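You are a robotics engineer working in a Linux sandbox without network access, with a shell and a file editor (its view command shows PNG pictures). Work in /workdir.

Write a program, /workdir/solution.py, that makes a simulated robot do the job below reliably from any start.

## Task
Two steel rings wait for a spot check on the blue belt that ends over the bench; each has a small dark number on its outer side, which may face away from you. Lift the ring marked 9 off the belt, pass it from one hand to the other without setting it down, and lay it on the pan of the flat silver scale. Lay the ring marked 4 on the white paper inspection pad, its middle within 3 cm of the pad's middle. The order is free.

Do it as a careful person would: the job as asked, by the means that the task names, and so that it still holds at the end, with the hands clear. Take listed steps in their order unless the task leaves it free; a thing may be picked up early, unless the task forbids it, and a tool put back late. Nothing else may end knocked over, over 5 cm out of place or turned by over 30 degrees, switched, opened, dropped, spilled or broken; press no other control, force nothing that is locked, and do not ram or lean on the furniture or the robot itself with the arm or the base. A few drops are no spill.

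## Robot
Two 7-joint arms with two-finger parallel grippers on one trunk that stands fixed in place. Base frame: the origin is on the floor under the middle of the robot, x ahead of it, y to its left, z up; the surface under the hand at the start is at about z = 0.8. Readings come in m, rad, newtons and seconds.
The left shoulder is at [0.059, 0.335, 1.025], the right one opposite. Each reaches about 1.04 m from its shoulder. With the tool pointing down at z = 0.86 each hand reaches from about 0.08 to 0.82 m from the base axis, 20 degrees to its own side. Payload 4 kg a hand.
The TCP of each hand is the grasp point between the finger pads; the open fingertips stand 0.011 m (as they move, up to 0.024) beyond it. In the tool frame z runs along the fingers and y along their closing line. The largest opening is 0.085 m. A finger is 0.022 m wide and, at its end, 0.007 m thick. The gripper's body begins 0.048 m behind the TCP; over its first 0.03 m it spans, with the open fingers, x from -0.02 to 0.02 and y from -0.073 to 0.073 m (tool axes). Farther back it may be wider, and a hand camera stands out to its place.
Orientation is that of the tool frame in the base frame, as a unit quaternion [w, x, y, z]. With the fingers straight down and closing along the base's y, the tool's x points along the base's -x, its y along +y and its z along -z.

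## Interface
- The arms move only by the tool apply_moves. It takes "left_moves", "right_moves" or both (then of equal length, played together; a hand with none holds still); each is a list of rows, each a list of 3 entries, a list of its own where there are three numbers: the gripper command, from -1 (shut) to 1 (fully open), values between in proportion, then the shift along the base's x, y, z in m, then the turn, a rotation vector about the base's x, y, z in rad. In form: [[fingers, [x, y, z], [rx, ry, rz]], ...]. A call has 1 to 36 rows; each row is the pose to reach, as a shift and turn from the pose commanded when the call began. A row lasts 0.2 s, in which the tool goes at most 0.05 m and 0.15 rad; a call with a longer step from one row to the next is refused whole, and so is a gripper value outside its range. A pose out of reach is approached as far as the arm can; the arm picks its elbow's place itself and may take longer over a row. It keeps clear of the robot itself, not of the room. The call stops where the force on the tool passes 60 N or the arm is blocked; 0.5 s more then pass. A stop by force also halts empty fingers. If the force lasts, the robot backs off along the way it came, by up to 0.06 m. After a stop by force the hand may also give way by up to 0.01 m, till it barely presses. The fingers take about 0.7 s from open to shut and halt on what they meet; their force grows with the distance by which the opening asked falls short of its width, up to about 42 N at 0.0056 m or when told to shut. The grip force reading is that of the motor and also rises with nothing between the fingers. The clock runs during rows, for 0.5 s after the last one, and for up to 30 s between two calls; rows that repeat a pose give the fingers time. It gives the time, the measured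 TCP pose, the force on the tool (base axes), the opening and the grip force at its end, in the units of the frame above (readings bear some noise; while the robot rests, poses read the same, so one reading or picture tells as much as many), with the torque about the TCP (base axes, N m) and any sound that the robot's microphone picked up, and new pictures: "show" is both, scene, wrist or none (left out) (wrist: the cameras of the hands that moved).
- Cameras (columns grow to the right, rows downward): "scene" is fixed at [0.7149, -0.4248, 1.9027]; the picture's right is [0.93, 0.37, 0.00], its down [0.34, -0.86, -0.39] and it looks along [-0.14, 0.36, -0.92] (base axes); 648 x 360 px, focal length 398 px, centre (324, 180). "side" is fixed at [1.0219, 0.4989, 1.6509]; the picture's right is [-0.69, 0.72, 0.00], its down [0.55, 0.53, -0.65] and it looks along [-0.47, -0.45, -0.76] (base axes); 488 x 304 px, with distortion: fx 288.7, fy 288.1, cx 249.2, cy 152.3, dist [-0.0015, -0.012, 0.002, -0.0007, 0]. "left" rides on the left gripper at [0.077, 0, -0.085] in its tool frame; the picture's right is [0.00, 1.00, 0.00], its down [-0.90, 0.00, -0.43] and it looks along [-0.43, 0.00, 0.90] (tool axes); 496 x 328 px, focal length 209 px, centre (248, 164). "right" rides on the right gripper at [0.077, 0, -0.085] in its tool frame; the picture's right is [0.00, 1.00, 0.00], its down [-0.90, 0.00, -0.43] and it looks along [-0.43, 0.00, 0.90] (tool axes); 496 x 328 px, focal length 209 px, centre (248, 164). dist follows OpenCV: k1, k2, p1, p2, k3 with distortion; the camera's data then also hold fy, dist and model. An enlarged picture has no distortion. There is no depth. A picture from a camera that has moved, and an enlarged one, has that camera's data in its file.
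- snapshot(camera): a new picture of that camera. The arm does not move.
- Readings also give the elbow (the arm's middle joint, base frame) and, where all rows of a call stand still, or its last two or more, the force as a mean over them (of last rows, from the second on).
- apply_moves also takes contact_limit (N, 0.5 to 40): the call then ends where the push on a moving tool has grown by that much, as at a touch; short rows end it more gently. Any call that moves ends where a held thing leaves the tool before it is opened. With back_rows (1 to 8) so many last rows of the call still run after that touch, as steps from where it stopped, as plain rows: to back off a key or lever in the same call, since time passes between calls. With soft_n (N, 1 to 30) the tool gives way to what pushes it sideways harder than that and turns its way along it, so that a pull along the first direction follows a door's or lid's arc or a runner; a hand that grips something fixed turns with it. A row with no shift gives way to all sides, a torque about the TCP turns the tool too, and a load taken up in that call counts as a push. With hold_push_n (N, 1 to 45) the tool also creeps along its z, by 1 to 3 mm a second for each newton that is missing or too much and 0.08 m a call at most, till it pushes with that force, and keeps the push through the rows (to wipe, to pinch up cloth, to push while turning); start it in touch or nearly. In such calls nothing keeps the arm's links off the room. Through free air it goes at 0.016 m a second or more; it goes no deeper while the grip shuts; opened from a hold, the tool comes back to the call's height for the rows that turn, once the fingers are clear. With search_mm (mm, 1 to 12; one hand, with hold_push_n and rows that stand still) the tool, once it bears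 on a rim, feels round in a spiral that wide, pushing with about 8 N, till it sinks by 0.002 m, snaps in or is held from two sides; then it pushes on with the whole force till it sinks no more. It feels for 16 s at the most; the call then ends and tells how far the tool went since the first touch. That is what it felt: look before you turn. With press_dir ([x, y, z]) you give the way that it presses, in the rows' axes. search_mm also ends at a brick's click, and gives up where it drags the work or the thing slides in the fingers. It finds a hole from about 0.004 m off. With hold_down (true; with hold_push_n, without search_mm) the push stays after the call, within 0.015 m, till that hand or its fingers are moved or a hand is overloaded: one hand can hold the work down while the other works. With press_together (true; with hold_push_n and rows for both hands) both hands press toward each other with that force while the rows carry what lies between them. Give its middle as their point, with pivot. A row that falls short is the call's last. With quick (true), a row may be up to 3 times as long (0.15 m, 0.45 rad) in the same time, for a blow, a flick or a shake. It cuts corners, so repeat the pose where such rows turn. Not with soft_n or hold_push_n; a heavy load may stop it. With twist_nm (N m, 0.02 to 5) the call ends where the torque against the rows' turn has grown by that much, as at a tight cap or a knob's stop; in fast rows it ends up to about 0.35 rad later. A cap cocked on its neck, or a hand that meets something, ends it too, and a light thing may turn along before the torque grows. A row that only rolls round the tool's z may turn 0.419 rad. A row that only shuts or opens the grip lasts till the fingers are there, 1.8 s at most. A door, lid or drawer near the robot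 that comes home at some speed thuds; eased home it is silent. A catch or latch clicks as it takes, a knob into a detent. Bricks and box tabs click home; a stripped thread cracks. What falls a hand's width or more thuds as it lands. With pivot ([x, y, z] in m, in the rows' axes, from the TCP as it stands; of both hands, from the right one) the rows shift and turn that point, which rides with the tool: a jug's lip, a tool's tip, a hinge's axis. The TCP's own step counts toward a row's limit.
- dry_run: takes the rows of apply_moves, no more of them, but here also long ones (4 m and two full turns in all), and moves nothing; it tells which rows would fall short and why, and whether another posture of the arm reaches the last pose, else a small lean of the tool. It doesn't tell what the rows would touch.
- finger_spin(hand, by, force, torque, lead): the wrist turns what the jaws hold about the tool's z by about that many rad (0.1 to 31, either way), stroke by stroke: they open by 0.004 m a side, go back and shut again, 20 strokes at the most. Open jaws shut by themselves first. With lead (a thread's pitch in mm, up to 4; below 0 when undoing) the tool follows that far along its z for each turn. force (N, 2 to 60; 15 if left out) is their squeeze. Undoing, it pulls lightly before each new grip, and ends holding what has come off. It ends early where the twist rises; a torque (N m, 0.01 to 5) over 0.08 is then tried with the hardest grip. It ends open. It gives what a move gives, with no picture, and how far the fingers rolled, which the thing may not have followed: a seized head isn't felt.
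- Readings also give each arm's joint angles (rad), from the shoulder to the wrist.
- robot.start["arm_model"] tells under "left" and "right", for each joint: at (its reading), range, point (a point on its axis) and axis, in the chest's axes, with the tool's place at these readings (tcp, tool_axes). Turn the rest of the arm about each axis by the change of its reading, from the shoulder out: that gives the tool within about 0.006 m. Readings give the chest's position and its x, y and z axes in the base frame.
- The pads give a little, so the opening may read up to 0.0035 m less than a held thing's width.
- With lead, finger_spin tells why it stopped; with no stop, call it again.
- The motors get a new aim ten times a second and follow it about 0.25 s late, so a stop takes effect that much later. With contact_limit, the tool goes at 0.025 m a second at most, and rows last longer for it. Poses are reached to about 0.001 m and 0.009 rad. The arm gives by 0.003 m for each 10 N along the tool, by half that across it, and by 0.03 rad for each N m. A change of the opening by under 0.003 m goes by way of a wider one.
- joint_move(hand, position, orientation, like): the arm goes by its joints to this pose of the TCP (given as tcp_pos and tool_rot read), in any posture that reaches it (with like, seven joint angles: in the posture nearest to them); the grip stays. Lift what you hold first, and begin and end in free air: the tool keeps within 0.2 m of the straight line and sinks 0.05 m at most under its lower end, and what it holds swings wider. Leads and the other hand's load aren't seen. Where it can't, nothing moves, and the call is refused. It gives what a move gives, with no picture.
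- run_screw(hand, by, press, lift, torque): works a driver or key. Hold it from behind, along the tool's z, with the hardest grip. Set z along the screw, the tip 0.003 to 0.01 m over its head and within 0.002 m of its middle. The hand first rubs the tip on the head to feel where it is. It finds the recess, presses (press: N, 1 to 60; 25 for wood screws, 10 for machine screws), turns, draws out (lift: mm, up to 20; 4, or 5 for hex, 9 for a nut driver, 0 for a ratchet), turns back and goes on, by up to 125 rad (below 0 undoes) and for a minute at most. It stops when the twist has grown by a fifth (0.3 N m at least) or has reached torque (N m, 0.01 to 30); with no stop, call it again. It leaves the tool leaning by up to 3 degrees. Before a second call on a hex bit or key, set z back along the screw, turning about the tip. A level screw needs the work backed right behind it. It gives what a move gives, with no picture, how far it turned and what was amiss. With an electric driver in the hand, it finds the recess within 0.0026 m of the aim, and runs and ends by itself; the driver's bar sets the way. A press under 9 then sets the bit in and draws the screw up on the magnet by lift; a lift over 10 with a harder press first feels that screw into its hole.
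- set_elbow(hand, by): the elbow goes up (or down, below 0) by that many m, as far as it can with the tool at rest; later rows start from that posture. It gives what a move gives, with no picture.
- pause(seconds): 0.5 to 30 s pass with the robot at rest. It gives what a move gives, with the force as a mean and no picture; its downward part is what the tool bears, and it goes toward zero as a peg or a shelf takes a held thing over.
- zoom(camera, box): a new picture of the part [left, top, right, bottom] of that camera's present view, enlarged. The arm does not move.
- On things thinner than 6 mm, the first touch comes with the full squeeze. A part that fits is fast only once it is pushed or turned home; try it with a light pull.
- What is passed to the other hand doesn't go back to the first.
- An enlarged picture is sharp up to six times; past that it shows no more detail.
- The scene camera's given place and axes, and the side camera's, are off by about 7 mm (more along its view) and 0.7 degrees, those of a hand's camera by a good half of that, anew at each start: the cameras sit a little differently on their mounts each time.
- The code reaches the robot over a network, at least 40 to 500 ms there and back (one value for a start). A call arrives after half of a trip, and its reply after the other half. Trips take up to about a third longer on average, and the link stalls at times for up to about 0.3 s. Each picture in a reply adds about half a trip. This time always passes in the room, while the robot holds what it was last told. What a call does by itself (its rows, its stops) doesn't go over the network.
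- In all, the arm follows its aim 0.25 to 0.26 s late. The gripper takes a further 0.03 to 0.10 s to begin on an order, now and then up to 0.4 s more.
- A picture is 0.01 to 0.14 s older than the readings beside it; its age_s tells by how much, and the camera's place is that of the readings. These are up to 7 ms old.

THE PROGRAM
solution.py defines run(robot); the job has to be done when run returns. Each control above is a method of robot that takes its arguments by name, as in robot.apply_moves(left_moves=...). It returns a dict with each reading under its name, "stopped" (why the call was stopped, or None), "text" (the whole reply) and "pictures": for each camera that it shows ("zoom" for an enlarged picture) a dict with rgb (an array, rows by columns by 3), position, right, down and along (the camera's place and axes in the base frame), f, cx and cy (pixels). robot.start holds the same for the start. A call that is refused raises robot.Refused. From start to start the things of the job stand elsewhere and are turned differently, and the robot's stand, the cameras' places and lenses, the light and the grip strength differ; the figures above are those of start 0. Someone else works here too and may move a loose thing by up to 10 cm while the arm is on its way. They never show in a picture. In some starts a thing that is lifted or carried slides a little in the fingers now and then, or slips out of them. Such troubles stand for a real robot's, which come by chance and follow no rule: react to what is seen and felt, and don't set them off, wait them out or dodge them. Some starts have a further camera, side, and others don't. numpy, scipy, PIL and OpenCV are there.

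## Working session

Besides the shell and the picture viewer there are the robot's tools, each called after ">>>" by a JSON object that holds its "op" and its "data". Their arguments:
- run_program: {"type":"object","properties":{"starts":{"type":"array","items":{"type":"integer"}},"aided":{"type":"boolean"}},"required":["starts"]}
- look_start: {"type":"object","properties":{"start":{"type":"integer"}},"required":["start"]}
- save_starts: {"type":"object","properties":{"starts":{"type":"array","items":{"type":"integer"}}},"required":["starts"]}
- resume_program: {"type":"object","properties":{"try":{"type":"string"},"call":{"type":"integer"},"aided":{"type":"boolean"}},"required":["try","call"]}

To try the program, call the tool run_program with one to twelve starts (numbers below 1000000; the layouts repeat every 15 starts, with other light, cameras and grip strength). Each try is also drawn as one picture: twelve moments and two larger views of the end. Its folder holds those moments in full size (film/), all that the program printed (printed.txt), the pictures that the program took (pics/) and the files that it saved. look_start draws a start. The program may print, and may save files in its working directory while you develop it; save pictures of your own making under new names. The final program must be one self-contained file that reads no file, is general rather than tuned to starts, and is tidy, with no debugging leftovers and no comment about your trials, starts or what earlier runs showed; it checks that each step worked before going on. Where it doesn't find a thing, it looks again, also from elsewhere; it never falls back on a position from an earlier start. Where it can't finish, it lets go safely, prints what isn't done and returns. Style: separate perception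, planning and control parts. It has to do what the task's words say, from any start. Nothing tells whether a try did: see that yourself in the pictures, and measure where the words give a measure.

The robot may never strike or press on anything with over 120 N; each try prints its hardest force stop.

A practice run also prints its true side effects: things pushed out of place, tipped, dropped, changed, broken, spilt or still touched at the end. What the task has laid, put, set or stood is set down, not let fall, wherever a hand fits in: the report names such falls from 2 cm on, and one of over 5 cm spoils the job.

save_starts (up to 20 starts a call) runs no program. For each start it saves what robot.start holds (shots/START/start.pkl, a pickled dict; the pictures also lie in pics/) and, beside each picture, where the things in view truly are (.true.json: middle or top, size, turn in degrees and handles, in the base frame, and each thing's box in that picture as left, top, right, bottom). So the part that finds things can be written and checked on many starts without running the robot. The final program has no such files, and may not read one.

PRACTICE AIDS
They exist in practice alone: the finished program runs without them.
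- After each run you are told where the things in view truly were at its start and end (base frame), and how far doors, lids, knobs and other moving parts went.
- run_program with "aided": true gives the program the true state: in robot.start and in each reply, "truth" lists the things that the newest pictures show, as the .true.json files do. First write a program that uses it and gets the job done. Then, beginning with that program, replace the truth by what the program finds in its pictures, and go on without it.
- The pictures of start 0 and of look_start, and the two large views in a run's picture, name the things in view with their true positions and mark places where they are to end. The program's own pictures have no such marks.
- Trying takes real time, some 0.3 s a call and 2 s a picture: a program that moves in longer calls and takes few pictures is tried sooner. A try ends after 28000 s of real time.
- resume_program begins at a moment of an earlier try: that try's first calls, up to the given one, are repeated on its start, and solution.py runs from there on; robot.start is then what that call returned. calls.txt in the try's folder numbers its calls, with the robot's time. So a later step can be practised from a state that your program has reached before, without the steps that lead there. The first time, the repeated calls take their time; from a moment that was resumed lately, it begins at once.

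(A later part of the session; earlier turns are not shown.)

```bash
cd /workdir && sed -n 1,330p solution.py
```

```text
"""Spot check of two numbered steel rings.

The left hand reads the numbers and takes the rings off the belt across their outer diameter.
It lays ring 4 on the inspection pad and holds ring 9 out to the right hand, which pinches its
wall and lays it on the scale. Lengths are in metres, headings and tilts in degrees.
"""
import functools
import itertools
from contextlib import suppress
from dataclasses import dataclass, replace

import cv2
import numpy as np
from scipy import ndimage
from scipy.optimize import least_squares
from scipy.spatial import cKDTree
from scipy.spatial.transform import Rotation

UP = np.array([0.0, 0.0, 1.0])

RING_RADIUS = 0.040
RING_HEIGHT = 0.026
BENCH_Z = 0.80
BELT_Z = BENCH_Z + 0.08
BELT_WIDTH = 0.12
FULL_OPENING = 0.085
WALL_OPENING = 0.032
PINCH_WIDTH = 0.014
FINGER_HALF_WIDTH = 0.011
HOVER = 0.032
PASSING_HEIGHT = 0.045


class Failure(Exception):
    """A step that could not be brought to its end."""


class Refusal(Failure):
    """A move that the robot would not begin."""


class Slip(Failure):
    """A ring has left the fingers."""


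@dataclass(frozen=True)
class Pose:
    """A place and the axes there (columns of R)."""
    p: np.ndarray
    R: np.ndarray

    def shifted(self, shift):
        return Pose(self.p + shift, self.R)

    def raised(self, height):
        return self.shifted(height * UP)

    def backed(self, distance):
        return self.shifted(-distance * self.R[:, 2])

    def outward(self, points):
        """Points given in this frame, in the frame that it is given in."""
        return self.p + np.asarray(points) @ self.R.T

    def inward(self, points):
        return (np.asarray(points) - self.p) @ self.R

    def times(self, other):
        return Pose(self.outward(other.p), self.R @ other.R)

    def inverse(self):
        return Pose(-self.p @ self.R, self.R.T)

    def way_to(self, other):
        """Shift and rotation vector that lead to the other pose."""
        return other.p - self.p, Rotation.from_matrix(other.R @ self.R.T).as_rotvec()


def turn(vector):
    return Rotation.from_rotvec(vector).as_matrix()


def bearing(degrees):
    """Level unit vectors that point the given way."""
    angle = np.radians(degrees)
    return np.stack([np.cos(angle), np.sin(angle), np.zeros_like(angle)], -1)


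def heading_of(vector):
    return float(np.degrees(np.arctan2(vector[1], vector[0])))


def yawed(degrees):
    return turn(np.radians(degrees) * UP)


def level_frame(place, heading=0.0):
    return Pose(np.asarray(place, float), yawed(heading))


def leaning_frame(place, axis):
    """The frame with this z axis that is turned least from the base's."""
    return Pose(place, Rotation.align_vectors([axis], [UP])[0].as_matrix())


def lean_of(pose):
    return float(np.degrees(np.arccos(min(1.0, pose.R[2, 2]))))


def tool_axes(heading, tilt):
    """Fingers tilted from straight down toward the heading, closing level, camera on top."""
    return yawed(heading) @ turn([0.0, -np.radians(tilt), 0.0]) @ np.diag([1.0, -1.0, -1.0])


def tool_heading(tool):
    return heading_of(np.cross(UP, tool.R[:, 1]))


def level_distance(a, b):
    return float(np.linalg.norm((np.asarray(a) - b)[:2]))


# ---------------------------------------------------------------- perception

@dataclass(frozen=True)
class View:
    """A picture with the pinhole camera that took it."""
    rgb: np.ndarray
    pose: Pose
    focal: float
    centre: np.ndarray
    hidden: np.ndarray = None

    @classmethod
    def of(cls, picture):
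        axes = Rotation.from_matrix(np.column_stack([picture[k] for k in ("right", "down", "along")])).as_matrix()
        return cls(np.asarray(picture["rgb"], np.float32), Pose(np.array(picture["position"]), axes),
                   float(picture["f"]), np.array([picture["cx"], picture["cy"]], float))

    @property
    def size(self):
        return np.array(self.rgb.shape[1::-1])

    def pixels(self, points):
        local = self.pose.inward(points)
        return self.centre + self.focal * local[..., :2] / np.maximum(local[..., 2:], 1e-4)

    def shows(self, points):
        pixels = self.pixels(points)
        inside = np.all((pixels > 1) & (pixels < self.size - 1), -1)
        if self.hidden is None:
            return inside
        columns, rows = np.moveaxis(np.clip(pixels, 0, self.size - 1).astype(int), -1, 0)
        return inside & (self.hidden[rows, columns] == 0)

    def without(self, points):
        """This view with the parts left out that a body of these points hides."""
        hidden = np.zeros(self.rgb.shape[:2], np.uint8)
        points = points[self.pose.inward(points)[:, 2] > 0.03]
        for pixel, depth in zip(self.pixels(points), self.pose.inward(points)[:, 2]):
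            cv2.circle(hidden, (int(pixel[0]), int(pixel[1])), int(0.0036 * self.focal / depth) + 1, 1, -1)
        return replace(self, hidden=hidden)

    def colours(self, points, spacing=0.0):
        """Colours at a two-dimensional array of points that lie that far apart."""
        blur = 0.4 * spacing * self.focal / np.linalg.norm(points.mean((0, 1)) - self.pose.p)
        image = cv2.GaussianBlur(self.rgb, (0, 0), blur) if blur > 0.5 else self.rgb
        where = np.clip(self.pixels(points) - 0.5, -1, self.size).astype(np.float32)
        return cv2.remap(image, where, None, cv2.INTER_LINEAR, borderMode=cv2.BORDER_REPLICATE)

    def on_plane(self, points, plane):
        """Where the lines of sight through the points meet the x-y plane of a pose."""
        eye, rays = plane.inward(self.pose.p), (points - self.pose.p) @ plane.R
        return (eye - rays * eye[2] / rays[..., 2:])[..., :2]


def plane_grid(frame, reach, spacing):
    """Points on a frame's x-y plane, rows along y and columns along x, within reach of its origin."""
    x, y = (spacing * np.arange(-round(half / spacing), round(half / spacing) + 1)
            for half in np.broadcast_to(reach, 2))
    return frame.outward(np.stack([*np.meshgrid(x, y), np.zeros((len(y), len(x)))], -1))


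def log_grey(rgb):
    return np.log(rgb.mean(-1) + 12.0).astype(np.float32)


def edge_field(image, blur, weak):
    """Gradients as complex numbers: of length near 1 at any clear edge, shorter below the weak slope."""
    smooth = cv2.GaussianBlur(image, (0, 0), blur)
    slope = (cv2.Sobel(smooth, cv2.CV_32F, 1, 0) + 1j * cv2.Sobel(smooth, cv2.CV_32F, 0, 1)) / 8
    return slope / np.hypot(np.abs(slope), weak)


def correlate(field, kernel):
    """For each pixel, the sum of the dot products of a complex kernel with the field around it."""
    return sum(cv2.filter2D(part(field).astype(np.float32), -1, part(kernel).astype(np.float32),
                            borderType=cv2.BORDER_CONSTANT) for part in (np.real, np.imag))


def circle_response(field, radius, width, order):
    """How well the field points away from each pixel at that radius (order 2: for squared fields)."""
    span = np.arange(-int(radius + 2 * width) - 1, int(radius + 2 * width) + 2)
    offsets = span[None, :] + 1j * span[:, None]
    weight = np.exp(-0.5 * ((np.abs(offsets) - radius) / width) ** 2)
    return correlate(field, weight / weight.sum() * np.exp(1j * order * np.angle(offsets)))


def peaks(scores, apart, count):
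    """Rows and columns of the highest local maxima."""
    rows, columns = np.nonzero(scores == ndimage.maximum_filter(scores, apart))
    return [(rows[k], columns[k]) for k in np.argsort(-scores[rows, columns])[:count]]


def fingertip_edges():
    """Pairs of points just inside and just outside the dark pads of the open fingers (tool frame)."""
    gap, side, tip, step = FULL_OPENING / 2, FINGER_HALF_WIDTH, 0.011, 0.0004
    edges = [((-0.005, gap, tip), (0.007, gap, tip), (0, 0, 3 * step)),
             ((-side, gap, -0.018), (-side, gap, 0.004), (-3 * step, 0, 0)),
             ((side, gap + 0.0014, -0.025), (side, gap + 0.0014, 0.009), (0, step, 0)),
             ((side, gap + 0.0075, -0.025), (side, gap + 0.0075, -0.006), (0, -step, 0))]
    pairs = np.vstack([np.linspace(a, b, 16)[:, None] + np.outer([-1, 1], out) for a, b, out in edges])
    return np.vstack([pairs, pairs * [1, -1, 1]])


def camera_offset(view, tool):
    """The shift of a hand camera, in its axes, that lays the open fingers on their picture, and its score."""
    pairs = tool.outward(fingertip_edges()).reshape(-1, 3)
    best = np.zeros(3)
    for reach, spacing, blur in ((0.014, 0.001, 1.5), (0.0015, 0.00025, 0.7)):
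        shifts = best + np.array(list(itertools.product(np.arange(-reach, reach + 1e-6, spacing), repeat=3)))
        where = (view.pixels(pairs - (shifts @ view.pose.R.T)[:, None]) - 0.5).astype(np.float32)
        grey = cv2.remap(cv2.GaussianBlur(log_grey(view.rgb), (0, 0), blur), where, None, cv2.INTER_LINEAR,
                         borderMode=cv2.BORDER_REPLICATE)
        scores = np.tanh((grey[:, 1::2] - grey[:, ::2]) / 0.6).mean(1)
        best = shifts[scores.argmax()]
    return best, float(scores.max())


HOLES = 0.034 * bearing(np.arange(60.0, 360.0, 60.0))
HOLE_RADIUS = 0.00225


def circle_places(view, plane, reach, count=4):
    """Places on a plane, within reach of its origin, that a ring's outline may surround, with their scores."""
    spacing, margin = 0.001, 45
    points = plane_grid(plane, np.add(reach, margin * spacing), spacing)
    field = edge_field(log_grey(view.colours(points, spacing)), 0.7, 0.03) * view.shows(points)
    inner = np.s_[margin:-margin, margin:-margin]
    scores = circle_response(field ** 2, (RING_RADIUS - 0.001) / spacing, 1.5, 2)[inner]
    return [(points[inner][peak], scores[peak]) for peak in peaks(scores, 15, count) if scores[peak] > 0.12]


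def find_holes(view, face, slack):
    """The holes seen near those of a ring's upper face at any turn: as on that face, and where they are seen."""
    spacing = 0.0004
    points = plane_grid(face, RING_RADIUS + 0.006, spacing)
    field = edge_field(log_grey(view.colours(points, spacing)), 0.9, 0.06) * view.shows(points)
    radius, half = HOLE_RADIUS / spacing, int(slack / spacing)
    scores = 0.6 * circle_response(field, radius, 0.8, 1) + 0.4 * circle_response(field ** 2, radius, 0.8, 2)

    def cells(holes):
        return tuple(np.round(holes[:, k] / spacing).astype(int) + len(scores) // 2 for k in (1, 0))

    spread = cv2.GaussianBlur(ndimage.maximum_filter(scores, int(1.6 * half)), (0, 0), 3) ** 2
    holes = max((HOLES @ yawed(angle).T for angle in range(0, 360, 2)), key=lambda h: spread[cells(h)].sum())
    found, seen = [], []
    for hole, row, column in zip(holes, *cells(holes)):
        window = np.s_[row - half:row + half + 1, column - half:column + half + 1]
        if scores[window].max() > 0.45:
            weight = np.maximum(scores[window] - 0.8 * scores[window].max(), 0)
            found.append(hole[:2])
            seen.append(np.tensordot(weight, points[window], 2) / weight.sum())
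    return np.array(found), np.array(seen)


def fit_face(view, guess, doubts, least_holes):
    """The pose of a ring's upper face from its holes, or None.

    The doubts say how far the guess may be off along its x, y and z, and in its lean toward x and y.
    """
    face = guess
    for slack in (0.004, 0.0025, 0.002):
        holes, seen = find_holes(view, face, slack)
        if len(holes) < 3:
            return None

        def moved(change, start=face):
            return Pose(start.p + change[:3], turn(change[3:]) @ start.R)

        def misfit(change):
            pose = moved(change)
            return np.r_[(view.on_plane(seen, pose) - holes).ravel() / 0.0002,
                         np.r_[guess.inward(pose.p), (pose.R[:, 2] @ guess.R)[:2]] / doubts]

        face = moved(least_squares(misfit, np.zeros(6), loss="soft_l1", x_scale=[0.001] * 3 + [0.03] * 3).x)
    errors = np.linalg.norm(view.on_plane(seen, face) - holes, axis=1)
    return face if np.sum(errors < 0.0006) >= least_holes else None


def ring_under(face):
    return leaning_frame(face.backed(RING_HEIGHT / 2).p, face.R[:, 2])


def fit_ring(view, guess, reach):
    """The pose of the middle of a ring that lies within reach of the guess, or None."""
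    top = guess.backed(-RING_HEIGHT / 2)
    for place, _ in circle_places(view, top, reach, 3):
        face = fit_face(view, Pose(place, top.R), (1, 1, 0.01, 0.05, 0.05), 4)
        if face is not None:
            return ring_under(face)
    return None


def fit_held_ring(view, guess):
    """The pose of a ring that may have slid or turned between fingers that close along the guess's y; or None."""
    faces = []
    for roll, drop in itertools.product((0.0, -0.3, 0.3), np.arange(-0.006, 0.022, 0.003)):
        top = Pose(guess.p - drop * UP, turn(roll * guess.R[:, 1]) @ guess.R).backed(-RING_HEIGHT / 2)
        faces += [(score, roll, Pose(place, top.R)) for place, score in circle_places(view, top, (0.012, 0.002), 1)]
    faces.sort(key=lambda face: 0.15 * abs(face[1]) - face[0])
    for (least_holes, roll_doubt), (_, _, face) in itertools.product(((4, 0.15), (3, 0.04)), faces[:4]):
        face = fit_face(view, face, (0.004, 0.002, 0.005, roll_doubt, 0.03), least_holes)
        if face is not None:
            return ring_under(face)
    return next((ring_under(face) for score, roll, face in faces if roll == 0 and score > 0.25), None)


# Pen strokes of upright digits of height 1, as (right, down), in two handwritings each.
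DIGITS = [
```

>>> {"op": "run_program", "data": {"starts": [76,77,78,79,80,81,82,83,84,85,86,87]}}

```text
start 76: the program ran to its end; ended at 204 s after 100 calls; force stops 0; side effects: none; picture: runs/024_start76/film.png
truly, at the start (base frame, m): steel ring middle [0.824, 0.277, 0.893], turned 160.0 degrees; bench scale pan top [0.408, -0.32, 0.818], turned -90.0 degrees; steel ring middle [0.686, 0.303, 0.893], turned 140.0 degrees; inspection pad middle [0.493, -0.103, 0.804], turned 103.0 degrees; height gauge lever middle [0.648, -0.193, 0.938], turned to -0.0 degrees (shut 0.0, open 60.0); bench scale middle [0.39, -0.32, 0.809], turned -90.0 degrees; gauge platen middle [0.65, -0.15, 0.838], slid to -0.0 (shut 0.0, open 0.055); height gauge middle [0.67, -0.15, 0.905], turned -90.0 degrees
truly, at the end (base frame, m): steel ring middle [0.409, -0.32, 0.831], turned 100.0 degrees; bench scale pan top [0.408, -0.32, 0.818], turned -90.0 degrees; steel ring middle [0.493, -0.103, 0.822], turned 58.0 degrees; inspection pad middle [0.493, -0.103, 0.804], turned 103.0 degrees; bench scale middle [0.39, -0.32, 0.809], turned -90.0 degrees; bench scale tare button middle [0.304, -0.375, 0.819], slid to -0.0 (shut 0.0, open 0.002); height gauge lever middle [0.648, -0.193, 0.938], turned to -0.0 degrees (shut 0.0, open 60.0); rubber stamp middle [0.67, -0.295, 0.839], turned -90.0 degrees; nail brush middle [0.7, -0.41, 0.817], turned -88.0 degrees; gauge platen middle [0.65, -0.15, 0.838], slid to -0.0 (shut 0.0, open 0.055); height gauge middle [0.67, -0.15, 0.905], turned -90.0 degrees; sponge middle [0.675, -0.535, 0.816]
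truly, parts that move: height gauge lever turns from 0 (shut) to 60 (open) degrees: -0 at the start, -0 to -0 on the way, -0 at the end; gauge platen slides from 0 (shut) to 55 (open) mm: -0 at the start, -0 to -0 on the way, -0 at the end; bench scale tare button slides from 0 (shut) to 2 (open) mm: -0 at the start, -0 to -0 on the way, -0 at the end; air valve turns from 0 (shut) to 90 (open) degrees: 0 at the start, 0 to 0 on the way, 0 at the end; mastering button slides from 0 (shut) to 4 (open) mm: -0 at the start, -0 to -0 on the way, -0 at the end; ramp roller turns from 0 (shut) to 360 (open) degrees: 0 at the start, 0 to 0 on the way, 0 at the end; ramp roller turns from 0 (shut) to 360 (open) degrees: 0 at the start, 0 to 0 on the way, 0 at the end; ramp roller turns from 0 (shut) to 360 (open) degrees: 0 at the start, 0 to 0 on the way, 0 at the end
Ring 9 was passed from hand to hand and laid on the scale.
Ring 4 was laid on the inspection pad.

start 77: the program ran to its end; ended at 189 s after 118 calls; force stops 0; side effects: none; picture: runs/024_start77/film.png
truly, at the start (base frame, m): steel ring middle [0.881, 0.269, 0.893], turned -174.0 degrees; bench scale pan top [0.408, -0.32, 0.818], turned -90.0 degrees; steel ring middle [0.677, 0.304, 0.893], turned 60.0 degrees; inspection pad middle [0.494, 0.093, 0.804], turned -21.0 degrees; height gauge lever middle [0.648, -0.193, 0.938], turned to -0.0 degrees (shut 0.0, open 60.0); bench scale middle [0.39, -0.32, 0.809], turned -90.0 degrees; bench scale tare button middle [0.304, -0.375, 0.819], slid to -0.0 (shut 0.0, open 0.002)
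truly, at the end (base frame, m): steel ring middle [0.407, -0.321, 0.831], turned 132.0 degrees; bench scale pan top [0.408, -0.32, 0.818], turned -90.0 degrees; steel ring middle [0.497, 0.092, 0.822], turned -19.0 degrees; inspection pad middle [0.494, 0.093, 0.804], turned -21.0 degrees; bench scale middle [0.39, -0.32, 0.809], turned -90.0 degrees; bench scale tare button middle [0.304, -0.375, 0.819], slid to -0.0 (shut 0.0, open 0.002); height gauge lever middle [0.648, -0.193, 0.938], turned to -0.0 degrees (shut 0.0, open 60.0); rubber stamp middle [0.67, -0.295, 0.839], turned -90.0 degrees; nail brush middle [0.7, -0.41, 0.817], turned -88.0 degrees; air valve middle [0.592, -0.65, 0.86], turned to 0.0 degrees (shut 0.0, open 90.0); gauge platen middle [0.65, -0.15, 0.838], slid to -0.0 (shut 0.0, open 0.055); height gauge middle [0.67, -0.15, 0.905], turned -90.0 degrees; sponge middle [0.675, -0.535, 0.816]
truly, parts that move: height gauge lever turns from 0 (shut) to 60 (open) degrees: -0 at the start, -0 to -0 on the way, -0 at the end; bench scale tare button slides from 0 (shut) to 2 (open) mm: -0 at the start, -0 to -0 on the way, -0 at the end; air valve turns from 0 (shut) to 90 (open) degrees: 0 at the start, 0 to 0 on the way, 0 at the end; gauge platen slides from 0 (shut) to 55 (open) mm: -0 at the start, -0 to -0 on the way, -0 at the end; mastering button slides from 0 (shut) to 4 (open) mm: -0 at the start, -0 to -0 on the way, -0 at the end; ramp roller turns from 0 (shut) to 360 (open) degrees: 0 at the start, 0 to 0 on the way, 0 at the end; ramp roller turns from 0 (shut) to 360 (open) degrees: 0 at the start, 0 to 0 on the way, 0 at the end; ramp roller turns from 0 (shut) to 360 (open) degrees: 0 at the start, 0 to 0 on the way, 0 at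 the end
Ring 4: it slipped out of the left hand.
Ring 9 was passed from hand to hand and laid on the scale.
Ring 4 was laid on the inspection pad.

start 78: the program ran to its end; ended at 220 s after 107 calls; force stops 0; side effects: none; picture: runs/024_start78/film.png
truly, at the start (base frame, m): steel ring middle [0.834, 0.277, 0.893], turned 87.0 degrees; bench scale pan top [0.408, -0.32, 0.818], turned -90.0 degrees; steel ring middle [0.608, 0.289, 0.893], turned -14.0 degrees; inspection pad middle [0.493, 0.014, 0.804], turned -74.0 degrees; height gauge lever middle [0.648, -0.193, 0.938], turned to -0.0 degrees (shut 0.0, open 60.0); gauge platen middle [0.65, -0.15, 0.838], slid to -0.0 (shut 0.0, open 0.055); height gauge middle [0.67, -0.15, 0.905], turned -90.0 degrees; bench scale middle [0.39, -0.32, 0.809], turned -90.0 degrees; rubber stamp middle [0.67, -0.295, 0.839], turned -90.0 degrees; height gauge zero button middle [0.735, -0.105, 0.839], slid to -0.0 (shut 0.0, open 0.004); bench scale tare button middle [0.304, -0.375, 0.819], slid to -0.0 (shut 0.0, open 0.002); gauge start button middle [0.775, -0.295, 0.864], slid to -0.0 (shut 0.0, open 0.004)
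truly, at the end (base frame, m): steel ring middle [0.407, -0.321, 0.831], turned 29.0 degrees; bench scale pan top [0.408, -0.32, 0.818], turned -90.0 degrees; steel ring middle [0.493, 0.012, 0.822], turned -94.0 degrees; inspection pad middle [0.493, 0.014, 0.804], turned -74.0 degrees; bench scale middle [0.39, -0.32, 0.809], turned -90.0 degrees; bench scale tare button middle [0.304, -0.375, 0.819], slid to -0.0 (shut 0.0, open 0.002); height gauge lever middle [0.648, -0.193, 0.938], turned to -0.0 degrees (shut 0.0, open 60.0); rubber stamp middle [0.67, -0.295, 0.839], turned -90.0 degrees; nail brush middle [0.7, -0.41, 0.817], turned -88.0 degrees; air valve middle [0.592, -0.65, 0.86], turned to 0.0 degrees (shut 0.0, open 90.0); gauge platen middle [0.65, -0.15, 0.838], slid to -0.0 (shut 0.0, open 0.055); height gauge middle [0.67, -0.15, 0.905], turned -90.0 degrees; sponge middle [0.675, -0.535, 0.816]
truly, parts that move: height gauge lever turns from 0 (shut) to 60 (open) degrees: -0 at the start, -0 to -0 on the way, -0 at the end; gauge platen slides from 0 (shut) to 55 (open) mm: -0 at the start, -0 to -0 on the way, -0 at the end; height gauge zero button slides from 0 (shut) to 4 (open) mm: -0 at the start, -0 to -0 on the way, -0 at the end; bench scale tare button slides from 0 (shut) to 2 (open) mm: -0 at the start, -0 to -0 on the way, -0 at the end; gauge start button slides from 0 (shut) to 4 (open) mm: -0 at the start, -0 to -0 on the way, -0 at the end; air valve turns from 0 (shut) to 90 (open) degrees: 0 at the start, 0 to 0 on the way, 0 at the end; mastering button slides from 0 (shut) to 4 (open) mm: -0 at the start, -0 to -0 on the way, -0 at the end; demagnetiser pulse button slides from 0 (shut) to 4 (open) mm: -0 at the start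, -0 to -0 on the way, -0 at the end
Ring 9 was passed from hand to hand and laid on the scale.
Ring 4 was laid on the inspection pad.

start 79: the program ran to its end; ended at 186 s after 96 calls; force stops 0; side effects: none; picture: runs/024_start79/film.png
truly, at the start (base frame, m): steel ring middle [0.959, 0.276, 0.893], turned 24.0 degrees; bench scale pan top [0.408, -0.32, 0.818], turned -90.0 degrees; steel ring middle [0.574, 0.306, 0.893], turned -135.0 degrees; inspection pad middle [0.454, 0.034, 0.804], turned 167.0 degrees; height gauge lever middle [0.648, -0.193, 0.938], turned to -0.0 degrees (shut 0.0, open 60.0); gauge platen middle [0.65, -0.15, 0.838], slid to -0.0 (shut 0.0, open 0.055); height gauge middle [0.67, -0.15, 0.905], turned -90.0 degrees; bench scale middle [0.39, -0.32, 0.809], turned -90.0 degrees; height gauge zero button middle [0.735, -0.105, 0.839], slid to -0.0 (shut 0.0, open 0.004); rubber stamp middle [0.67, -0.295, 0.839], turned -90.0 degrees; bench scale tare button middle [0.304, -0.375, 0.819], slid to -0.0 (shut 0.0, open 0.002); gauge start button middle [0.775, -0.295, 0.864], slid to -0.0 (shut 0.0, open 0.004); tool drawer middle [0.403, -0.33, 0.687], slid to 0.0 (shut 0.0, open 0.36)
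truly, at the end (base frame, m): steel ring middle [0.408, -0.327, 0.831], turned -37.0 degrees; bench scale pan top [0.408, -0.32, 0.818], turned -90.0 degrees; steel ring middle [0.452, 0.035, 0.822], turned 165.0 degrees; inspection pad middle [0.454, 0.034, 0.804], turned 167.0 degrees; bench scale middle [0.39, -0.32, 0.809], turned -90.0 degrees; bench scale tare button middle [0.304, -0.375, 0.819], slid to -0.0 (shut 0.0, open 0.002); height gauge lever middle [0.648, -0.193, 0.938], turned to -0.0 degrees (shut 0.0, open 60.0); rubber stamp middle [0.67, -0.295, 0.839], turned -90.0 degrees; nail brush middle [0.7, -0.41, 0.817], turned -88.0 degrees; air valve middle [0.592, -0.65, 0.86], turned to 0.0 degrees (shut 0.0, open 90.0); gauge platen middle [0.65, -0.15, 0.838], slid to -0.0 (shut 0.0, open 0.055); height gauge middle [0.67, -0.15, 0.905], turned -90.0 degrees; sponge middle [0.675, -0.535, 0.816]; mastering button middle [0.775, -0.35, 0.864], slid to -0.0 (shut 0.0, open 0.004)
truly, parts that move: height gauge lever turns from 0 (shut) to 60 (open) degrees: -0 at the start, -0 to -0 on the way, -0 at the end; gauge platen slides from 0 (shut) to 55 (open) mm: -0 at the start, -0 to -0 on the way, -0 at the end; height gauge zero button slides from 0 (shut) to 4 (open) mm: -0 at the start, -0 to -0 on the way, -0 at the end; bench scale tare button slides from 0 (shut) to 2 (open) mm: -0 at the start, -0 to -0 on the way, -0 at the end; gauge start button slides from 0 (shut) to 4 (open) mm: -0 at the start, -0 to -0 on the way, -0 at the end; tool drawer slides from 0 (shut) to 360 (open) mm: 0 at the start, 0 to 0 on the way, 0 at the end; air valve turns from 0 (shut) to 90 (open) degrees: 0 at the start, 0 to 0 on the way, 0 at the end; mastering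 button slides from 0 (shut) to 4 (open) mm: -0 at the start, -0 to -0 on the way, -0 at the end
Ring 9 was passed from hand to hand and laid on the scale.
Ring 4 was laid on the inspection pad.

start 80: the program ran to its end; ended at 199 s after 100 calls; force stops 0; side effects: none; picture: runs/024_start80/film.png
truly, at the start (base frame, m): steel ring middle [0.927, 0.31, 0.893], turned -47.0 degrees; bench scale pan top [0.408, -0.32, 0.818], turned -90.0 degrees; steel ring middle [0.813, 0.263, 0.893], turned -92.0 degrees; inspection pad middle [0.379, -0.035, 0.804], turned -178.0 degrees; height gauge lever middle [0.648, -0.193, 0.938], turned to -0.0 degrees (shut 0.0, open 60.0); bench scale middle [0.39, -0.32, 0.809], turned -90.0 degrees; bench scale tare button middle [0.304, -0.375, 0.819], slid to -0.0 (shut 0.0, open 0.002); gauge platen middle [0.65, -0.15, 0.838], slid to -0.0 (shut 0.0, open 0.055); height gauge middle [0.67, -0.15, 0.905], turned -90.0 degrees
truly, at the end (base frame, m): steel ring middle [0.408, -0.321, 0.831], turned -113.0 degrees; bench scale pan top [0.408, -0.32, 0.818], turned -90.0 degrees; steel ring middle [0.375, -0.036, 0.822], turned -172.0 degrees; inspection pad middle [0.379, -0.035, 0.804], turned -178.0 degrees; bench scale middle [0.39, -0.32, 0.809], turned -90.0 degrees; bench scale tare button middle [0.304, -0.375, 0.819], slid to -0.0 (shut 0.0, open 0.002); height gauge lever middle [0.648, -0.193, 0.938], turned to -0.0 degrees (shut 0.0, open 60.0); rubber stamp middle [0.67, -0.295, 0.839], turned -90.0 degrees; nail brush middle [0.7, -0.41, 0.817], turned -88.0 degrees; air valve middle [0.592, -0.65, 0.86], turned to 0.0 degrees (shut 0.0, open 90.0); gauge platen middle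 [0.65, -0.15, 0.838], slid to -0.0 (shut 0.0, open 0.055); height gauge middle [0.67, -0.15, 0.905], turned -90.0 degrees; sponge middle [0.675, -0.535, 0.816]; mastering button middle [0.775, -0.35, 0.864], slid to -0.0 (shut 0.0, open 0.004); reset button middle [0.775, -0.405, 0.864], slid to -0.0 (shut 0.0, open 0.004)
truly, parts that move: height gauge lever turns from 0 (shut) to 60 (open) degrees: -0 at the start, -0 to -0 on the way, -0 at the end; bench scale tare button slides from 0 (shut) to 2 (open) mm: -0 at the start, -0 to -0 on the way, -0 at the end; gauge platen slides from 0 (shut) to 55 (open) mm: -0 at the start, -0 to -0 on the way, -0 at the end; air valve turns from 0 (shut) to 90 (open) degrees: 0 at the start, 0 to 0 on the way, 0 at the end; ramp roller turns from 0 (shut) to 360 (open) degrees: 0 at the start, 0 to 0 on the way, 0 at the end; ramp roller turns from 0 (shut) to 360 (open) degrees: 0 at the start, 0 to 0 on the way, 0 at the end; ramp roller turns from 0 (shut) to 360 (open) degrees: 0 at the start, 0 to 0 on the way, 0 at the end; ramp roller turns from 0 (shut) to 360 (open) degrees: 0 at the start, 0 to 0 on the way, 0 at the end
Ring 9 was passed from hand to hand and laid on the scale.
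Ring 4 was laid on the inspection pad.

start 81: the program ran to its end; ended at 160 s after 93 calls; force stops 0; side effects: none; picture: runs/024_start81/film.png
truly, at the start (base frame, m): steel ring middle [0.939, 0.355, 0.893], turned -171.0 degrees; bench scale pan top [0.458, -0.27, 0.818], turned -90.0 degrees; steel ring middle [0.721, 0.336, 0.893], turned -70.0 degrees; inspection pad middle [0.508, 0.033, 0.804], turned -18.0 degrees; bench scale middle [0.44, -0.27, 0.809], turned -90.0 degrees; height gauge lever middle [0.698, -0.143, 0.938], turned to -0.0 degrees (shut 0.0, open 60.0); bench scale tare button middle [0.354, -0.325, 0.819], slid to -0.0 (shut 0.0, open 0.002)
truly, at the end (base frame, m): steel ring middle [0.46, -0.267, 0.831], turned 129.0 degrees; bench scale pan top [0.458, -0.27, 0.818], turned -90.0 degrees; steel ring middle [0.506, 0.035, 0.822], turned -150.0 degrees; inspection pad middle [0.508, 0.033, 0.804], turned -18.0 degrees; bench scale tare button middle [0.354, -0.325, 0.819], slid to -0.0 (shut 0.0, open 0.002); bench scale middle [0.44, -0.27, 0.809], turned -90.0 degrees; height gauge lever middle [0.698, -0.143, 0.938], turned to -0.0 degrees (shut 0.0, open 60.0); air valve middle [0.642, -0.6, 0.86], turned to 0.0 degrees (shut 0.0, open 90.0)
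truly, parts that move: height gauge lever turns from 0 (shut) to 60 (open) degrees: -0 at the start, -0 to -0 on the way, -0 at the end; bench scale tare button slides from 0 (shut) to 2 (open) mm: -0 at the start, -0 to -0 on the way, -0 at the end; air valve turns from 0 (shut) to 90 (open) degrees: 0 at the start, 0 to 0 on the way, 0 at the end; ramp roller turns from 0 (shut) to 360 (open) degrees: 0 at the start, 0 to 0 on the way, 0 at the end; ramp roller turns from 0 (shut) to 360 (open) degrees: 0 at the start, 0 to 0 on the way, 0 at the end; height gauge zero button slides from 0 (shut) to 4 (open) mm: -0 at the start, -0 to -0 on the way, -0 at the end; ramp roller turns from 0 (shut) to 360 (open) degrees: 0 at the start, 0 to 0 on the way, 0 at the end; ramp roller turns from 0 (shut) to 360 (open) degrees: 0 at the start, 0 to 0 on the way, 0 at the end
Ring 9 was passed from hand to hand and laid on the scale.
Ring 4 was laid on the inspection pad.

start 82: the program ran to its end; ended at 229 s after 112 calls; force stops 0; side effects: none; picture: runs/024_start82/film.png
truly, at the start (base frame, m): steel ring middle [0.89, 0.327, 0.893], turned -27.0 degrees; bench scale pan top [0.408, -0.27, 0.818], turned -90.0 degrees; steel ring middle [0.614, 0.358, 0.893], turned 1.0 degrees; inspection pad middle [0.468, 0.114, 0.804], turned -147.0 degrees; height gauge lever middle [0.648, -0.143, 0.938], turned to -0.0 degrees (shut 0.0, open 60.0); bench scale middle [0.39, -0.27, 0.809], turned -90.0 degrees; bench scale tare button middle [0.304, -0.325, 0.819], slid to -0.0 (shut 0.0, open 0.002); gauge platen middle [0.65, -0.1, 0.838], slid to -0.0 (shut 0.0, open 0.055); height gauge middle [0.67, -0.1, 0.905], turned -90.0 degrees
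truly, at the end (base frame, m): steel ring middle [0.409, -0.269, 0.831], turned -126.0 degrees; bench scale pan top [0.408, -0.27, 0.818], turned -90.0 degrees; steel ring middle [0.467, 0.114, 0.822], turned -79.0 degrees; inspection pad middle [0.468, 0.114, 0.804], turned -147.0 degrees; bench scale tare button middle [0.304, -0.325, 0.819], slid to -0.0 (shut 0.0, open 0.002); bench scale middle [0.39, -0.27, 0.809], turned -90.0 degrees; height gauge lever middle [0.648, -0.143, 0.938], turned to -0.0 degrees (shut 0.0, open 60.0); air valve middle [0.592, -0.6, 0.86], turned to 0.0 degrees (shut 0.0, open 90.0); rubber stamp middle [0.67, -0.245, 0.839], turned -90.0 degrees; nail brush middle [0.7, -0.36, 0.817], turned -88.0 degrees; sponge middle [0.675, -0.485, 0.816]; belt speed dial middle [0.775, -0.415, 0.87], turned to 60.0 degrees (shut 0.0, open 120.0); reset button middle [0.775, -0.355, 0.864], slid to -0.0 (shut 0.0, open 0.004)
truly, parts that move: height gauge lever turns from 0 (shut) to 60 (open) degrees: -0 at the start, -0 to -0 on the way, -0 at the end; bench scale tare button slides from 0 (shut) to 2 (open) mm: -0 at the start, -0 to -0 on the way, -0 at the end; gauge platen slides from 0 (shut) to 55 (open) mm: -0 at the start, -0 to -0 on the way, -0 at the end; air valve turns from 0 (shut) to 90 (open) degrees: 0 at the start, 0 to 0 on the way, 0 at the end; belt speed dial turns from 0 (shut) to 120 (open) degrees: 60 at the start, 60 to 60 on the way, 60 at the end; reset button slides from 0 (shut) to 4 (open) mm: -0 at the start, -0 to -0 on the way, -0 at the end; demagnetiser pulse button slides from 0 (shut) to 4 (open) mm: -0 at the start, -0 to -0 on the way, -0 at the end; demagnetiser switch turns from 0 (shut) to 60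 (open) degrees: 0 at the start, 0 to 0 on the way, 0 at the end
Ring 9 was passed from hand to hand and laid on the scale.
Ring 4 was laid on the inspection pad.

start 83: the program ran to its end; ended at 160 s after 98 calls; force stops 0; side effects: none; picture: runs/024_start83/film.png
truly, at the start (base frame, m): steel ring middle [0.872, 0.298, 0.893], turned 113.0 degrees; bench scale pan top [0.458, -0.32, 0.818], turned -90.0 degrees; steel ring middle [0.721, 0.265, 0.893], turned 2.0 degrees; inspection pad middle [0.426, 0.101, 0.804], turned 85.0 degrees; height gauge lever middle [0.698, -0.193, 0.938], turned to -0.0 degrees (shut 0.0, open 60.0); bench scale middle [0.44, -0.32, 0.809], turned -90.0 degrees; bench scale tare button middle [0.354, -0.375, 0.819], slid to -0.0 (shut 0.0, open 0.002); gauge platen middle [0.7, -0.15, 0.838], slid to -0.0 (shut 0.0, open 0.055); height gauge middle [0.72, -0.15, 0.905], turned -90.0 degrees; rubber stamp middle [0.72, -0.295, 0.839], turned -90.0 degrees; height gauge zero button middle [0.785, -0.105, 0.839], slid to -0.0 (shut 0.0, open 0.004); tool drawer middle [0.453, -0.33, 0.687], slid to 0.0 (shut 0.0, open 0.36)
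truly, at the end (base frame, m): steel ring middle [0.457, -0.319, 0.831], turned 55.0 degrees; bench scale pan top [0.458, -0.32, 0.818], turned -90.0 degrees; steel ring middle [0.425, 0.098, 0.822], turned -78.0 degrees; inspection pad middle [0.426, 0.101, 0.804], turned 85.0 degrees; bench scale tare button middle [0.354, -0.375, 0.819], slid to -0.0 (shut 0.0, open 0.002); bench scale middle [0.44, -0.32, 0.809], turned -90.0 degrees; height gauge lever middle [0.698, -0.193, 0.938], turned to -0.0 degrees (shut 0.0, open 60.0); rubber stamp middle [0.72, -0.295, 0.839], turned -90.0 degrees
truly, parts that move: height gauge lever turns from 0 (shut) to 60 (open) degrees: -0 at the start, -0 to -0 on the way, -0 at the end; bench scale tare button slides from 0 (shut) to 2 (open) mm: -0 at the start, -0 to -0 on the way, -0 at the end; gauge platen slides from 0 (shut) to 55 (open) mm: -0 at the start, -0 to -0 on the way, -0 at the end; height gauge zero button slides from 0 (shut) to 4 (open) mm: -0 at the start, -0 to -0 on the way, -0 at the end; tool drawer slides from 0 (shut) to 360 (open) mm: 0 at the start, 0 to 0 on the way, 0 at the end; ramp roller turns from 0 (shut) to 360 (open) degrees: 0 at the start, 0 to 0 on the way, 0 at the end; ramp roller turns from 0 (shut) to 360 (open) degrees: 0 at the start, 0 to 0 on the way, 0 at the end; ramp roller turns from 0 (shut) to 360 (open) degrees: 0 at the start, 0 to 0 on the way, 0 at the end
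Ring 9 was passed from hand to hand and laid on the scale.
Ring 4 was laid on the inspection pad.

start 84: the program ran to its end; ended at 171 s after 97 calls; force stops 0; side effects: none; picture: runs/024_start84/film.png
truly, at the start (base frame, m): steel ring middle [1.018, 0.356, 0.893], turned -127.0 degrees; bench scale pan top [0.408, -0.27, 0.818], turned -90.0 degrees; steel ring middle [0.846, 0.338, 0.893], turned -99.0 degrees; inspection pad middle [0.366, -0.018, 0.804], turned 34.0 degrees; height gauge lever middle [0.648, -0.143, 0.938], turned to -0.0 degrees (shut 0.0, open 60.0); bench scale middle [0.39, -0.27, 0.809], turned -90.0 degrees; gauge platen middle [0.65, -0.1, 0.838], slid to -0.0 (shut 0.0, open 0.055); height gauge middle [0.67, -0.1, 0.905], turned -90.0 degrees; bench scale tare button middle [0.304, -0.325, 0.819], slid to -0.0 (shut 0.0, open 0.002); rubber stamp middle [0.67, -0.245, 0.839], turned -90.0 degrees; height gauge zero button middle [0.735, -0.055, 0.839], slid to -0.0 (shut 0.0, open 0.004); gauge start button middle [0.775, -0.245, 0.864], slid to -0.0 (shut 0.0, open 0.004); mastering button middle [0.775, -0.3, 0.864], slid to -0.0 (shut 0.0, open 0.004); nail brush middle [0.7, -0.36, 0.817], turned -88.0 degrees
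truly, at the end (base frame, m): steel ring middle [0.407, -0.272, 0.831], turned 172.0 degrees; bench scale pan top [0.408, -0.27, 0.818], turned -90.0 degrees; steel ring middle [0.366, -0.019, 0.822], turned -178.0 degrees; inspection pad middle [0.366, -0.018, 0.804], turned 34.0 degrees; bench scale tare button middle [0.304, -0.325, 0.819], slid to -0.0 (shut 0.0, open 0.002); bench scale middle [0.39, -0.27, 0.809], turned -90.0 degrees; height gauge lever middle [0.648, -0.143, 0.938], turned to -0.0 degrees (shut 0.0, open 60.0); air valve middle [0.592, -0.6, 0.86], turned to 0.0 degrees (shut 0.0, open 90.0); rubber stamp middle [0.67, -0.245, 0.839], turned -90.0 degrees; nail brush middle [0.7, -0.36, 0.817], turned -88.0 degrees; sponge middle [0.675, -0.485, 0.816]
truly, parts that move: height gauge lever turns from 0 (shut) to 60 (open) degrees: -0 at the start, -0 to -0 on the way, -0 at the end; gauge platen slides from 0 (shut) to 55 (open) mm: -0 at the start, -0 to -0 on the way, -0 at the end; bench scale tare button slides from 0 (shut) to 2 (open) mm: -0 at the start, -0 to -0 on the way, -0 at the end; height gauge zero button slides from 0 (shut) to 4 (open) mm: -0 at the start, -0 to -0 on the way, -0 at the end; gauge start button slides from 0 (shut) to 4 (open) mm: -0 at the start, -0 to -0 on the way, -0 at the end; mastering button slides from 0 (shut) to 4 (open) mm: -0 at the start, -0 to -0 on the way, -0 at the end; air valve turns from 0 (shut) to 90 (open) degrees: 0 at the start, 0 to 0 on the way, 0 at the end; belt speed dial turns from 0 (shut) to 120 (open) degrees: 60 at the start, 60 to 60 on the way, 60 at the end
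Ring 9 was passed from hand to hand and laid on the scale.
Ring 4 was laid on the inspection pad.

start 85: the program ran to its end; ended at 170 s after 92 calls; force stops 0; side effects: none; picture: runs/024_start85/film.png
truly, at the start (base frame, m): steel ring middle [0.815, 0.298, 0.893], turned 152.0 degrees; bench scale pan top [0.408, -0.32, 0.818], turned -90.0 degrees; steel ring middle [0.655, 0.291, 0.893], turned -43.0 degrees; inspection pad middle [0.506, 0.045, 0.804], turned 25.0 degrees; height gauge lever middle [0.648, -0.193, 0.938], turned to -0.0 degrees (shut 0.0, open 60.0); gauge platen middle [0.65, -0.15, 0.838], slid to -0.0 (shut 0.0, open 0.055); height gauge middle [0.67, -0.15, 0.905], turned -90.0 degrees; bench scale middle [0.39, -0.32, 0.809], turned -90.0 degrees; height gauge zero button middle [0.735, -0.105, 0.839], slid to -0.0 (shut 0.0, open 0.004); rubber stamp middle [0.67, -0.295, 0.839], turned -90.0 degrees; bench scale tare button middle [0.304, -0.375, 0.819], slid to -0.0 (shut 0.0, open 0.002)
truly, at the end (base frame, m): steel ring middle [0.408, -0.321, 0.831], turned 92.0 degrees; bench scale pan top [0.408, -0.32, 0.818], turned -90.0 degrees; steel ring middle [0.506, 0.044, 0.822], turned -103.0 degrees; inspection pad middle [0.506, 0.045, 0.804], turned 25.0 degrees; bench scale middle [0.39, -0.32, 0.809], turned -90.0 degrees; bench scale tare button middle [0.304, -0.375, 0.819], slid to -0.0 (shut 0.0, open 0.002); height gauge lever middle [0.648, -0.193, 0.938], turned to -0.0 degrees (shut 0.0, open 60.0); rubber stamp middle [0.67, -0.295, 0.839], turned -90.0 degrees; nail brush middle [0.7, -0.41, 0.817], turned -88.0 degrees; air valve middle [0.592, -0.65, 0.86], turned to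 0.0 degrees (shut 0.0, open 90.0); gauge platen middle [0.65, -0.15, 0.838], slid to -0.0 (shut 0.0, open 0.055); height gauge middle [0.67, -0.15, 0.905], turned -90.0 degrees; sponge middle [0.675, -0.535, 0.816]
truly, parts that move: height gauge lever turns from 0 (shut) to 60 (open) degrees: -0 at the start, -0 to -0 on the way, -0 at the end; gauge platen slides from 0 (shut) to 55 (open) mm: -0 at the start, -0 to -0 on the way, -0 at the end; height gauge zero button slides from 0 (shut) to 4 (open) mm: -0 at the start, -0 to -0 on the way, -0 at the end; bench scale tare button slides from 0 (shut) to 2 (open) mm: -0 at the start, -0 to -0 on the way, -0 at the end; air valve turns from 0 (shut) to 90 (open) degrees: 0 at the start, 0 to 0 on the way, 0 at the end; mastering button slides from 0 (shut) to 4 (open) mm: -0 at the start, -0 to -0 on the way, -0 at the end; ramp roller turns from 0 (shut) to 360 (open) degrees: 0 at the start, 0 to 0 on the way, 0 at the end; ramp roller turns from 0 (shut) to 360 (open) degrees: 0 at the start, 0 to 0 on the way, 0 at the end
Ring 9 was passed from hand to hand and laid on the scale.
Ring 4 was laid on the inspection pad.

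start 86: the program ran to its end; ended at 202 s after 97 calls; force stops 0; side effects: none; picture: runs/024_start86/film.png
truly, at the start (base frame, m): steel ring middle [0.828, 0.277, 0.893], turned -116.0 degrees; bench scale pan top [0.408, -0.32, 0.818], turned -90.0 degrees; steel ring middle [0.557, 0.291, 0.893], turned -155.0 degrees; inspection pad middle [0.495, -0.063, 0.804], turned -78.0 degrees; height gauge lever middle [0.648, -0.193, 0.938], turned to -0.0 degrees (shut 0.0, open 60.0); gauge platen middle [0.65, -0.15, 0.838], slid to -0.0 (shut 0.0, open 0.055); height gauge middle [0.67, -0.15, 0.905], turned -90.0 degrees; bench scale middle [0.39, -0.32, 0.809], turned -90.0 degrees; height gauge zero button middle [0.735, -0.105, 0.839], slid to -0.0 (shut 0.0, open 0.004); rubber stamp middle [0.67, -0.295, 0.839], turned -90.0 degrees; bench scale tare button middle [0.304, -0.375, 0.819], slid to -0.0 (shut 0.0, open 0.002); gauge start button middle [0.775, -0.295, 0.864], slid to -0.0 (shut 0.0, open 0.004)
truly, at the end (base frame, m): steel ring middle [0.409, -0.326, 0.831], turned -175.0 degrees; bench scale pan top [0.408, -0.32, 0.818], turned -90.0 degrees; steel ring middle [0.497, -0.064, 0.822], turned 125.0 degrees; inspection pad middle [0.495, -0.063, 0.804], turned -78.0 degrees; bench scale middle [0.39, -0.32, 0.809], turned -90.0 degrees; bench scale tare button middle [0.304, -0.375, 0.819], slid to -0.0 (shut 0.0, open 0.002); height gauge lever middle [0.648, -0.193, 0.938], turned to -0.0 degrees (shut 0.0, open 60.0); rubber stamp middle [0.67, -0.295, 0.839], turned -90.0 degrees; nail brush middle [0.7, -0.41, 0.817], turned -88.0 degrees; air valve middle [0.592, -0.65, 0.86], turned to 0.0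 degrees (shut 0.0, open 90.0); gauge platen middle [0.65, -0.15, 0.838], slid to -0.0 (shut 0.0, open 0.055); sponge middle [0.675, -0.535, 0.816]; height gauge middle [0.67, -0.15, 0.905], turned -90.0 degrees; mastering button middle [0.775, -0.35, 0.864], slid to -0.0 (shut 0.0, open 0.004)
truly, parts that move: height gauge lever turns from 0 (shut) to 60 (open) degrees: -0 at the start, -0 to -0 on the way, -0 at the end; gauge platen slides from 0 (shut) to 55 (open) mm: -0 at the start, -0 to -0 on the way, -0 at the end; height gauge zero button slides from 0 (shut) to 4 (open) mm: -0 at the start, -0 to -0 on the way, -0 at the end; bench scale tare button slides from 0 (shut) to 2 (open) mm: -0 at the start, -0 to -0 on the way, -0 at the end; gauge start button slides from 0 (shut) to 4 (open) mm: -0 at the start, -0 to -0 on the way, -0 at the end; air valve turns from 0 (shut) to 90 (open) degrees: 0 at the start, 0 to 0 on the way, 0 at the end; mastering button slides from 0 (shut) to 4 (open) mm: -0 at the start, -0 to -0 on the way, -0 at the end; outfeed belt switch turns from 0 (shut) to 60 (open) degrees: 0 at the start, 0 to 0 on the way, 0 at the end
Ring 9 was passed from hand to hand and laid on the scale.
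Ring 4 was laid on the inspection pad.

start 87: the program ran to its end; ended at 162 s after 97 calls; force stops 0; side effects: none; picture: runs/024_start87/film.png
truly, at the start (base frame, m): steel ring middle [0.985, 0.273, 0.893], turned -158.0 degrees; bench scale pan top [0.408, -0.32, 0.818], turned -90.0 degrees; steel ring middle [0.702, 0.315, 0.893], turned -105.0 degrees; inspection pad middle [0.5, -0.087, 0.804], turned 106.0 degrees; height gauge lever middle [0.648, -0.193, 0.938], turned to -0.0 degrees (shut 0.0, open 60.0); bench scale middle [0.39, -0.32, 0.809], turned -90.0 degrees; gauge platen middle [0.65, -0.15, 0.838], slid to -0.0 (shut 0.0, open 0.055); height gauge middle [0.67, -0.15, 0.905], turned -90.0 degrees; bench scale tare button middle [0.304, -0.375, 0.819], slid to -0.0 (shut 0.0, open 0.002); rubber stamp middle [0.67, -0.295, 0.839], turned -90.0 degrees; height gauge zero button middle [0.735, -0.105, 0.839], slid to -0.0 (shut 0.0, open 0.004)
truly, at the end (base frame, m): steel ring middle [0.409, -0.324, 0.831], turned 143.0 degrees; bench scale pan top [0.408, -0.32, 0.818], turned -90.0 degrees; steel ring middle [0.503, -0.088, 0.822], turned 175.0 degrees; inspection pad middle [0.5, -0.087, 0.804], turned 106.0 degrees; bench scale middle [0.39, -0.32, 0.809], turned -90.0 degrees; bench scale tare button middle [0.304, -0.375, 0.819], slid to -0.0 (shut 0.0, open 0.002); height gauge lever middle [0.648, -0.193, 0.938], turned to -0.0 degrees (shut 0.0, open 60.0); rubber stamp middle [0.67, -0.295, 0.839], turned -90.0 degrees; nail brush middle [0.7, -0.41, 0.817], turned -88.0 degrees; air valve middle [0.592, -0.65, 0.86], turned to 0.0 degrees (shut 0.0, open 90.0); gauge platen middle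 [0.65, -0.15, 0.838], slid to -0.0 (shut 0.0, open 0.055); height gauge middle [0.67, -0.15, 0.905], turned -90.0 degrees; sponge middle [0.675, -0.535, 0.816]
truly, parts that move: height gauge lever turns from 0 (shut) to 60 (open) degrees: -0 at the start, -0 to -0 on the way, -0 at the end; gauge platen slides from 0 (shut) to 55 (open) mm: -0 at the start, -0 to -0 on the way, -0 at the end; bench scale tare button slides from 0 (shut) to 2 (open) mm: -0 at the start, -0 to -0 on the way, -0 at the end; height gauge zero button slides from 0 (shut) to 4 (open) mm: -0 at the start, -0 to -0 on the way, -0 at the end; air valve turns from 0 (shut) to 90 (open) degrees: 0 at the start, 0 to 0 on the way, 0 at the end; mastering button slides from 0 (shut) to 4 (open) mm: -0 at the start, -0 to -0 on the way, -0 at the end; ramp roller turns from 0 (shut) to 360 (open) degrees: 0 at the start, 0 to 0 on the way, 0 at the end; ramp roller turns from 0 (shut) to 360 (open) degrees: 0 at the start, 0 to 0 on the way, 0 at the end
Ring 9 was passed from hand to hand and laid on the scale.
Ring 4 was laid on the inspection pad.
```

```bash
cd /workdir && python dev/judge.py 024; cat dev/judge.py | head -60; md5sum solution.py; ls runs/024_start77 runs/024_start77/film
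```

```text
== 024_start76 | 9ok 4ok 
== 024_start77 | Ring 4: it slipped out of the left hand. 9ok 4ok 
== 024_start78 | 9ok 4ok 
== 024_start79 | 9ok 4ok 
== 024_start80 | 9ok 4ok 
== 024_start81 | 9ok 4ok 
== 024_start82 | 9ok 4ok 
== 024_start83 | 9ok 4ok 
== 024_start84 | 9ok 4ok 
== 024_start85 | 9ok 4ok 
== 024_start86 | 9ok 4ok 
== 024_start87 | 9ok 4ok 
import sys,glob,os,re
for d in sorted(glob.glob('/workdir/runs/%s_*'%sys.argv[1])):
    t=open(d+'/trace.txt').read() if os.path.exists(d+'/trace.txt') else ''
    print('==',os.path.basename(d),'|',open(d+'/printed.txt').read().replace('Ring 9 was passed from hand to hand and laid on the scale.\n','9ok ').replace('Ring 4 was laid on the inspection pad.','4ok').replace('\n',' ')[:700])
    g=re.findall(r'GRIP (\w)\w+ (\[.*\]) tilt([\d.]+) roll([-\d.]+)',t); last=None; out=[]
    for s,p,a,b in g:
        v=(s,*[round(float(x)/2)*2 for x in p.strip('[]').split()],round(float(a)/2)*2)
        if v!=last: out.append(f"{s}{[round(float(x)) for x in p.strip('[]').split()]}t{float(a):.0f}".replace(' ',''))
        last=v
    if t: print('    ',' '.join(out),'| searches',t.count('>> search_ring'),t.count('>> search_slab')-2,'digits',t.count('read_digit'),'nofit',len(re.findall(r'fit_ring.*-> None',t)))
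a5c452d1dc1582422b2e922486c6ceaa  solution.py
runs/024_start77:
calls.txt
film
film.png
pics
printed.txt
solution.py

runs/024_start77/film:
00_0s.png
01_16s.png
02_30s.png
03_42s.png
04_59s.png
05_71s.png
06_89s.png
07_101s.png
08_124s.png
09_140s.png
10_170s.png
11_189s.png
```

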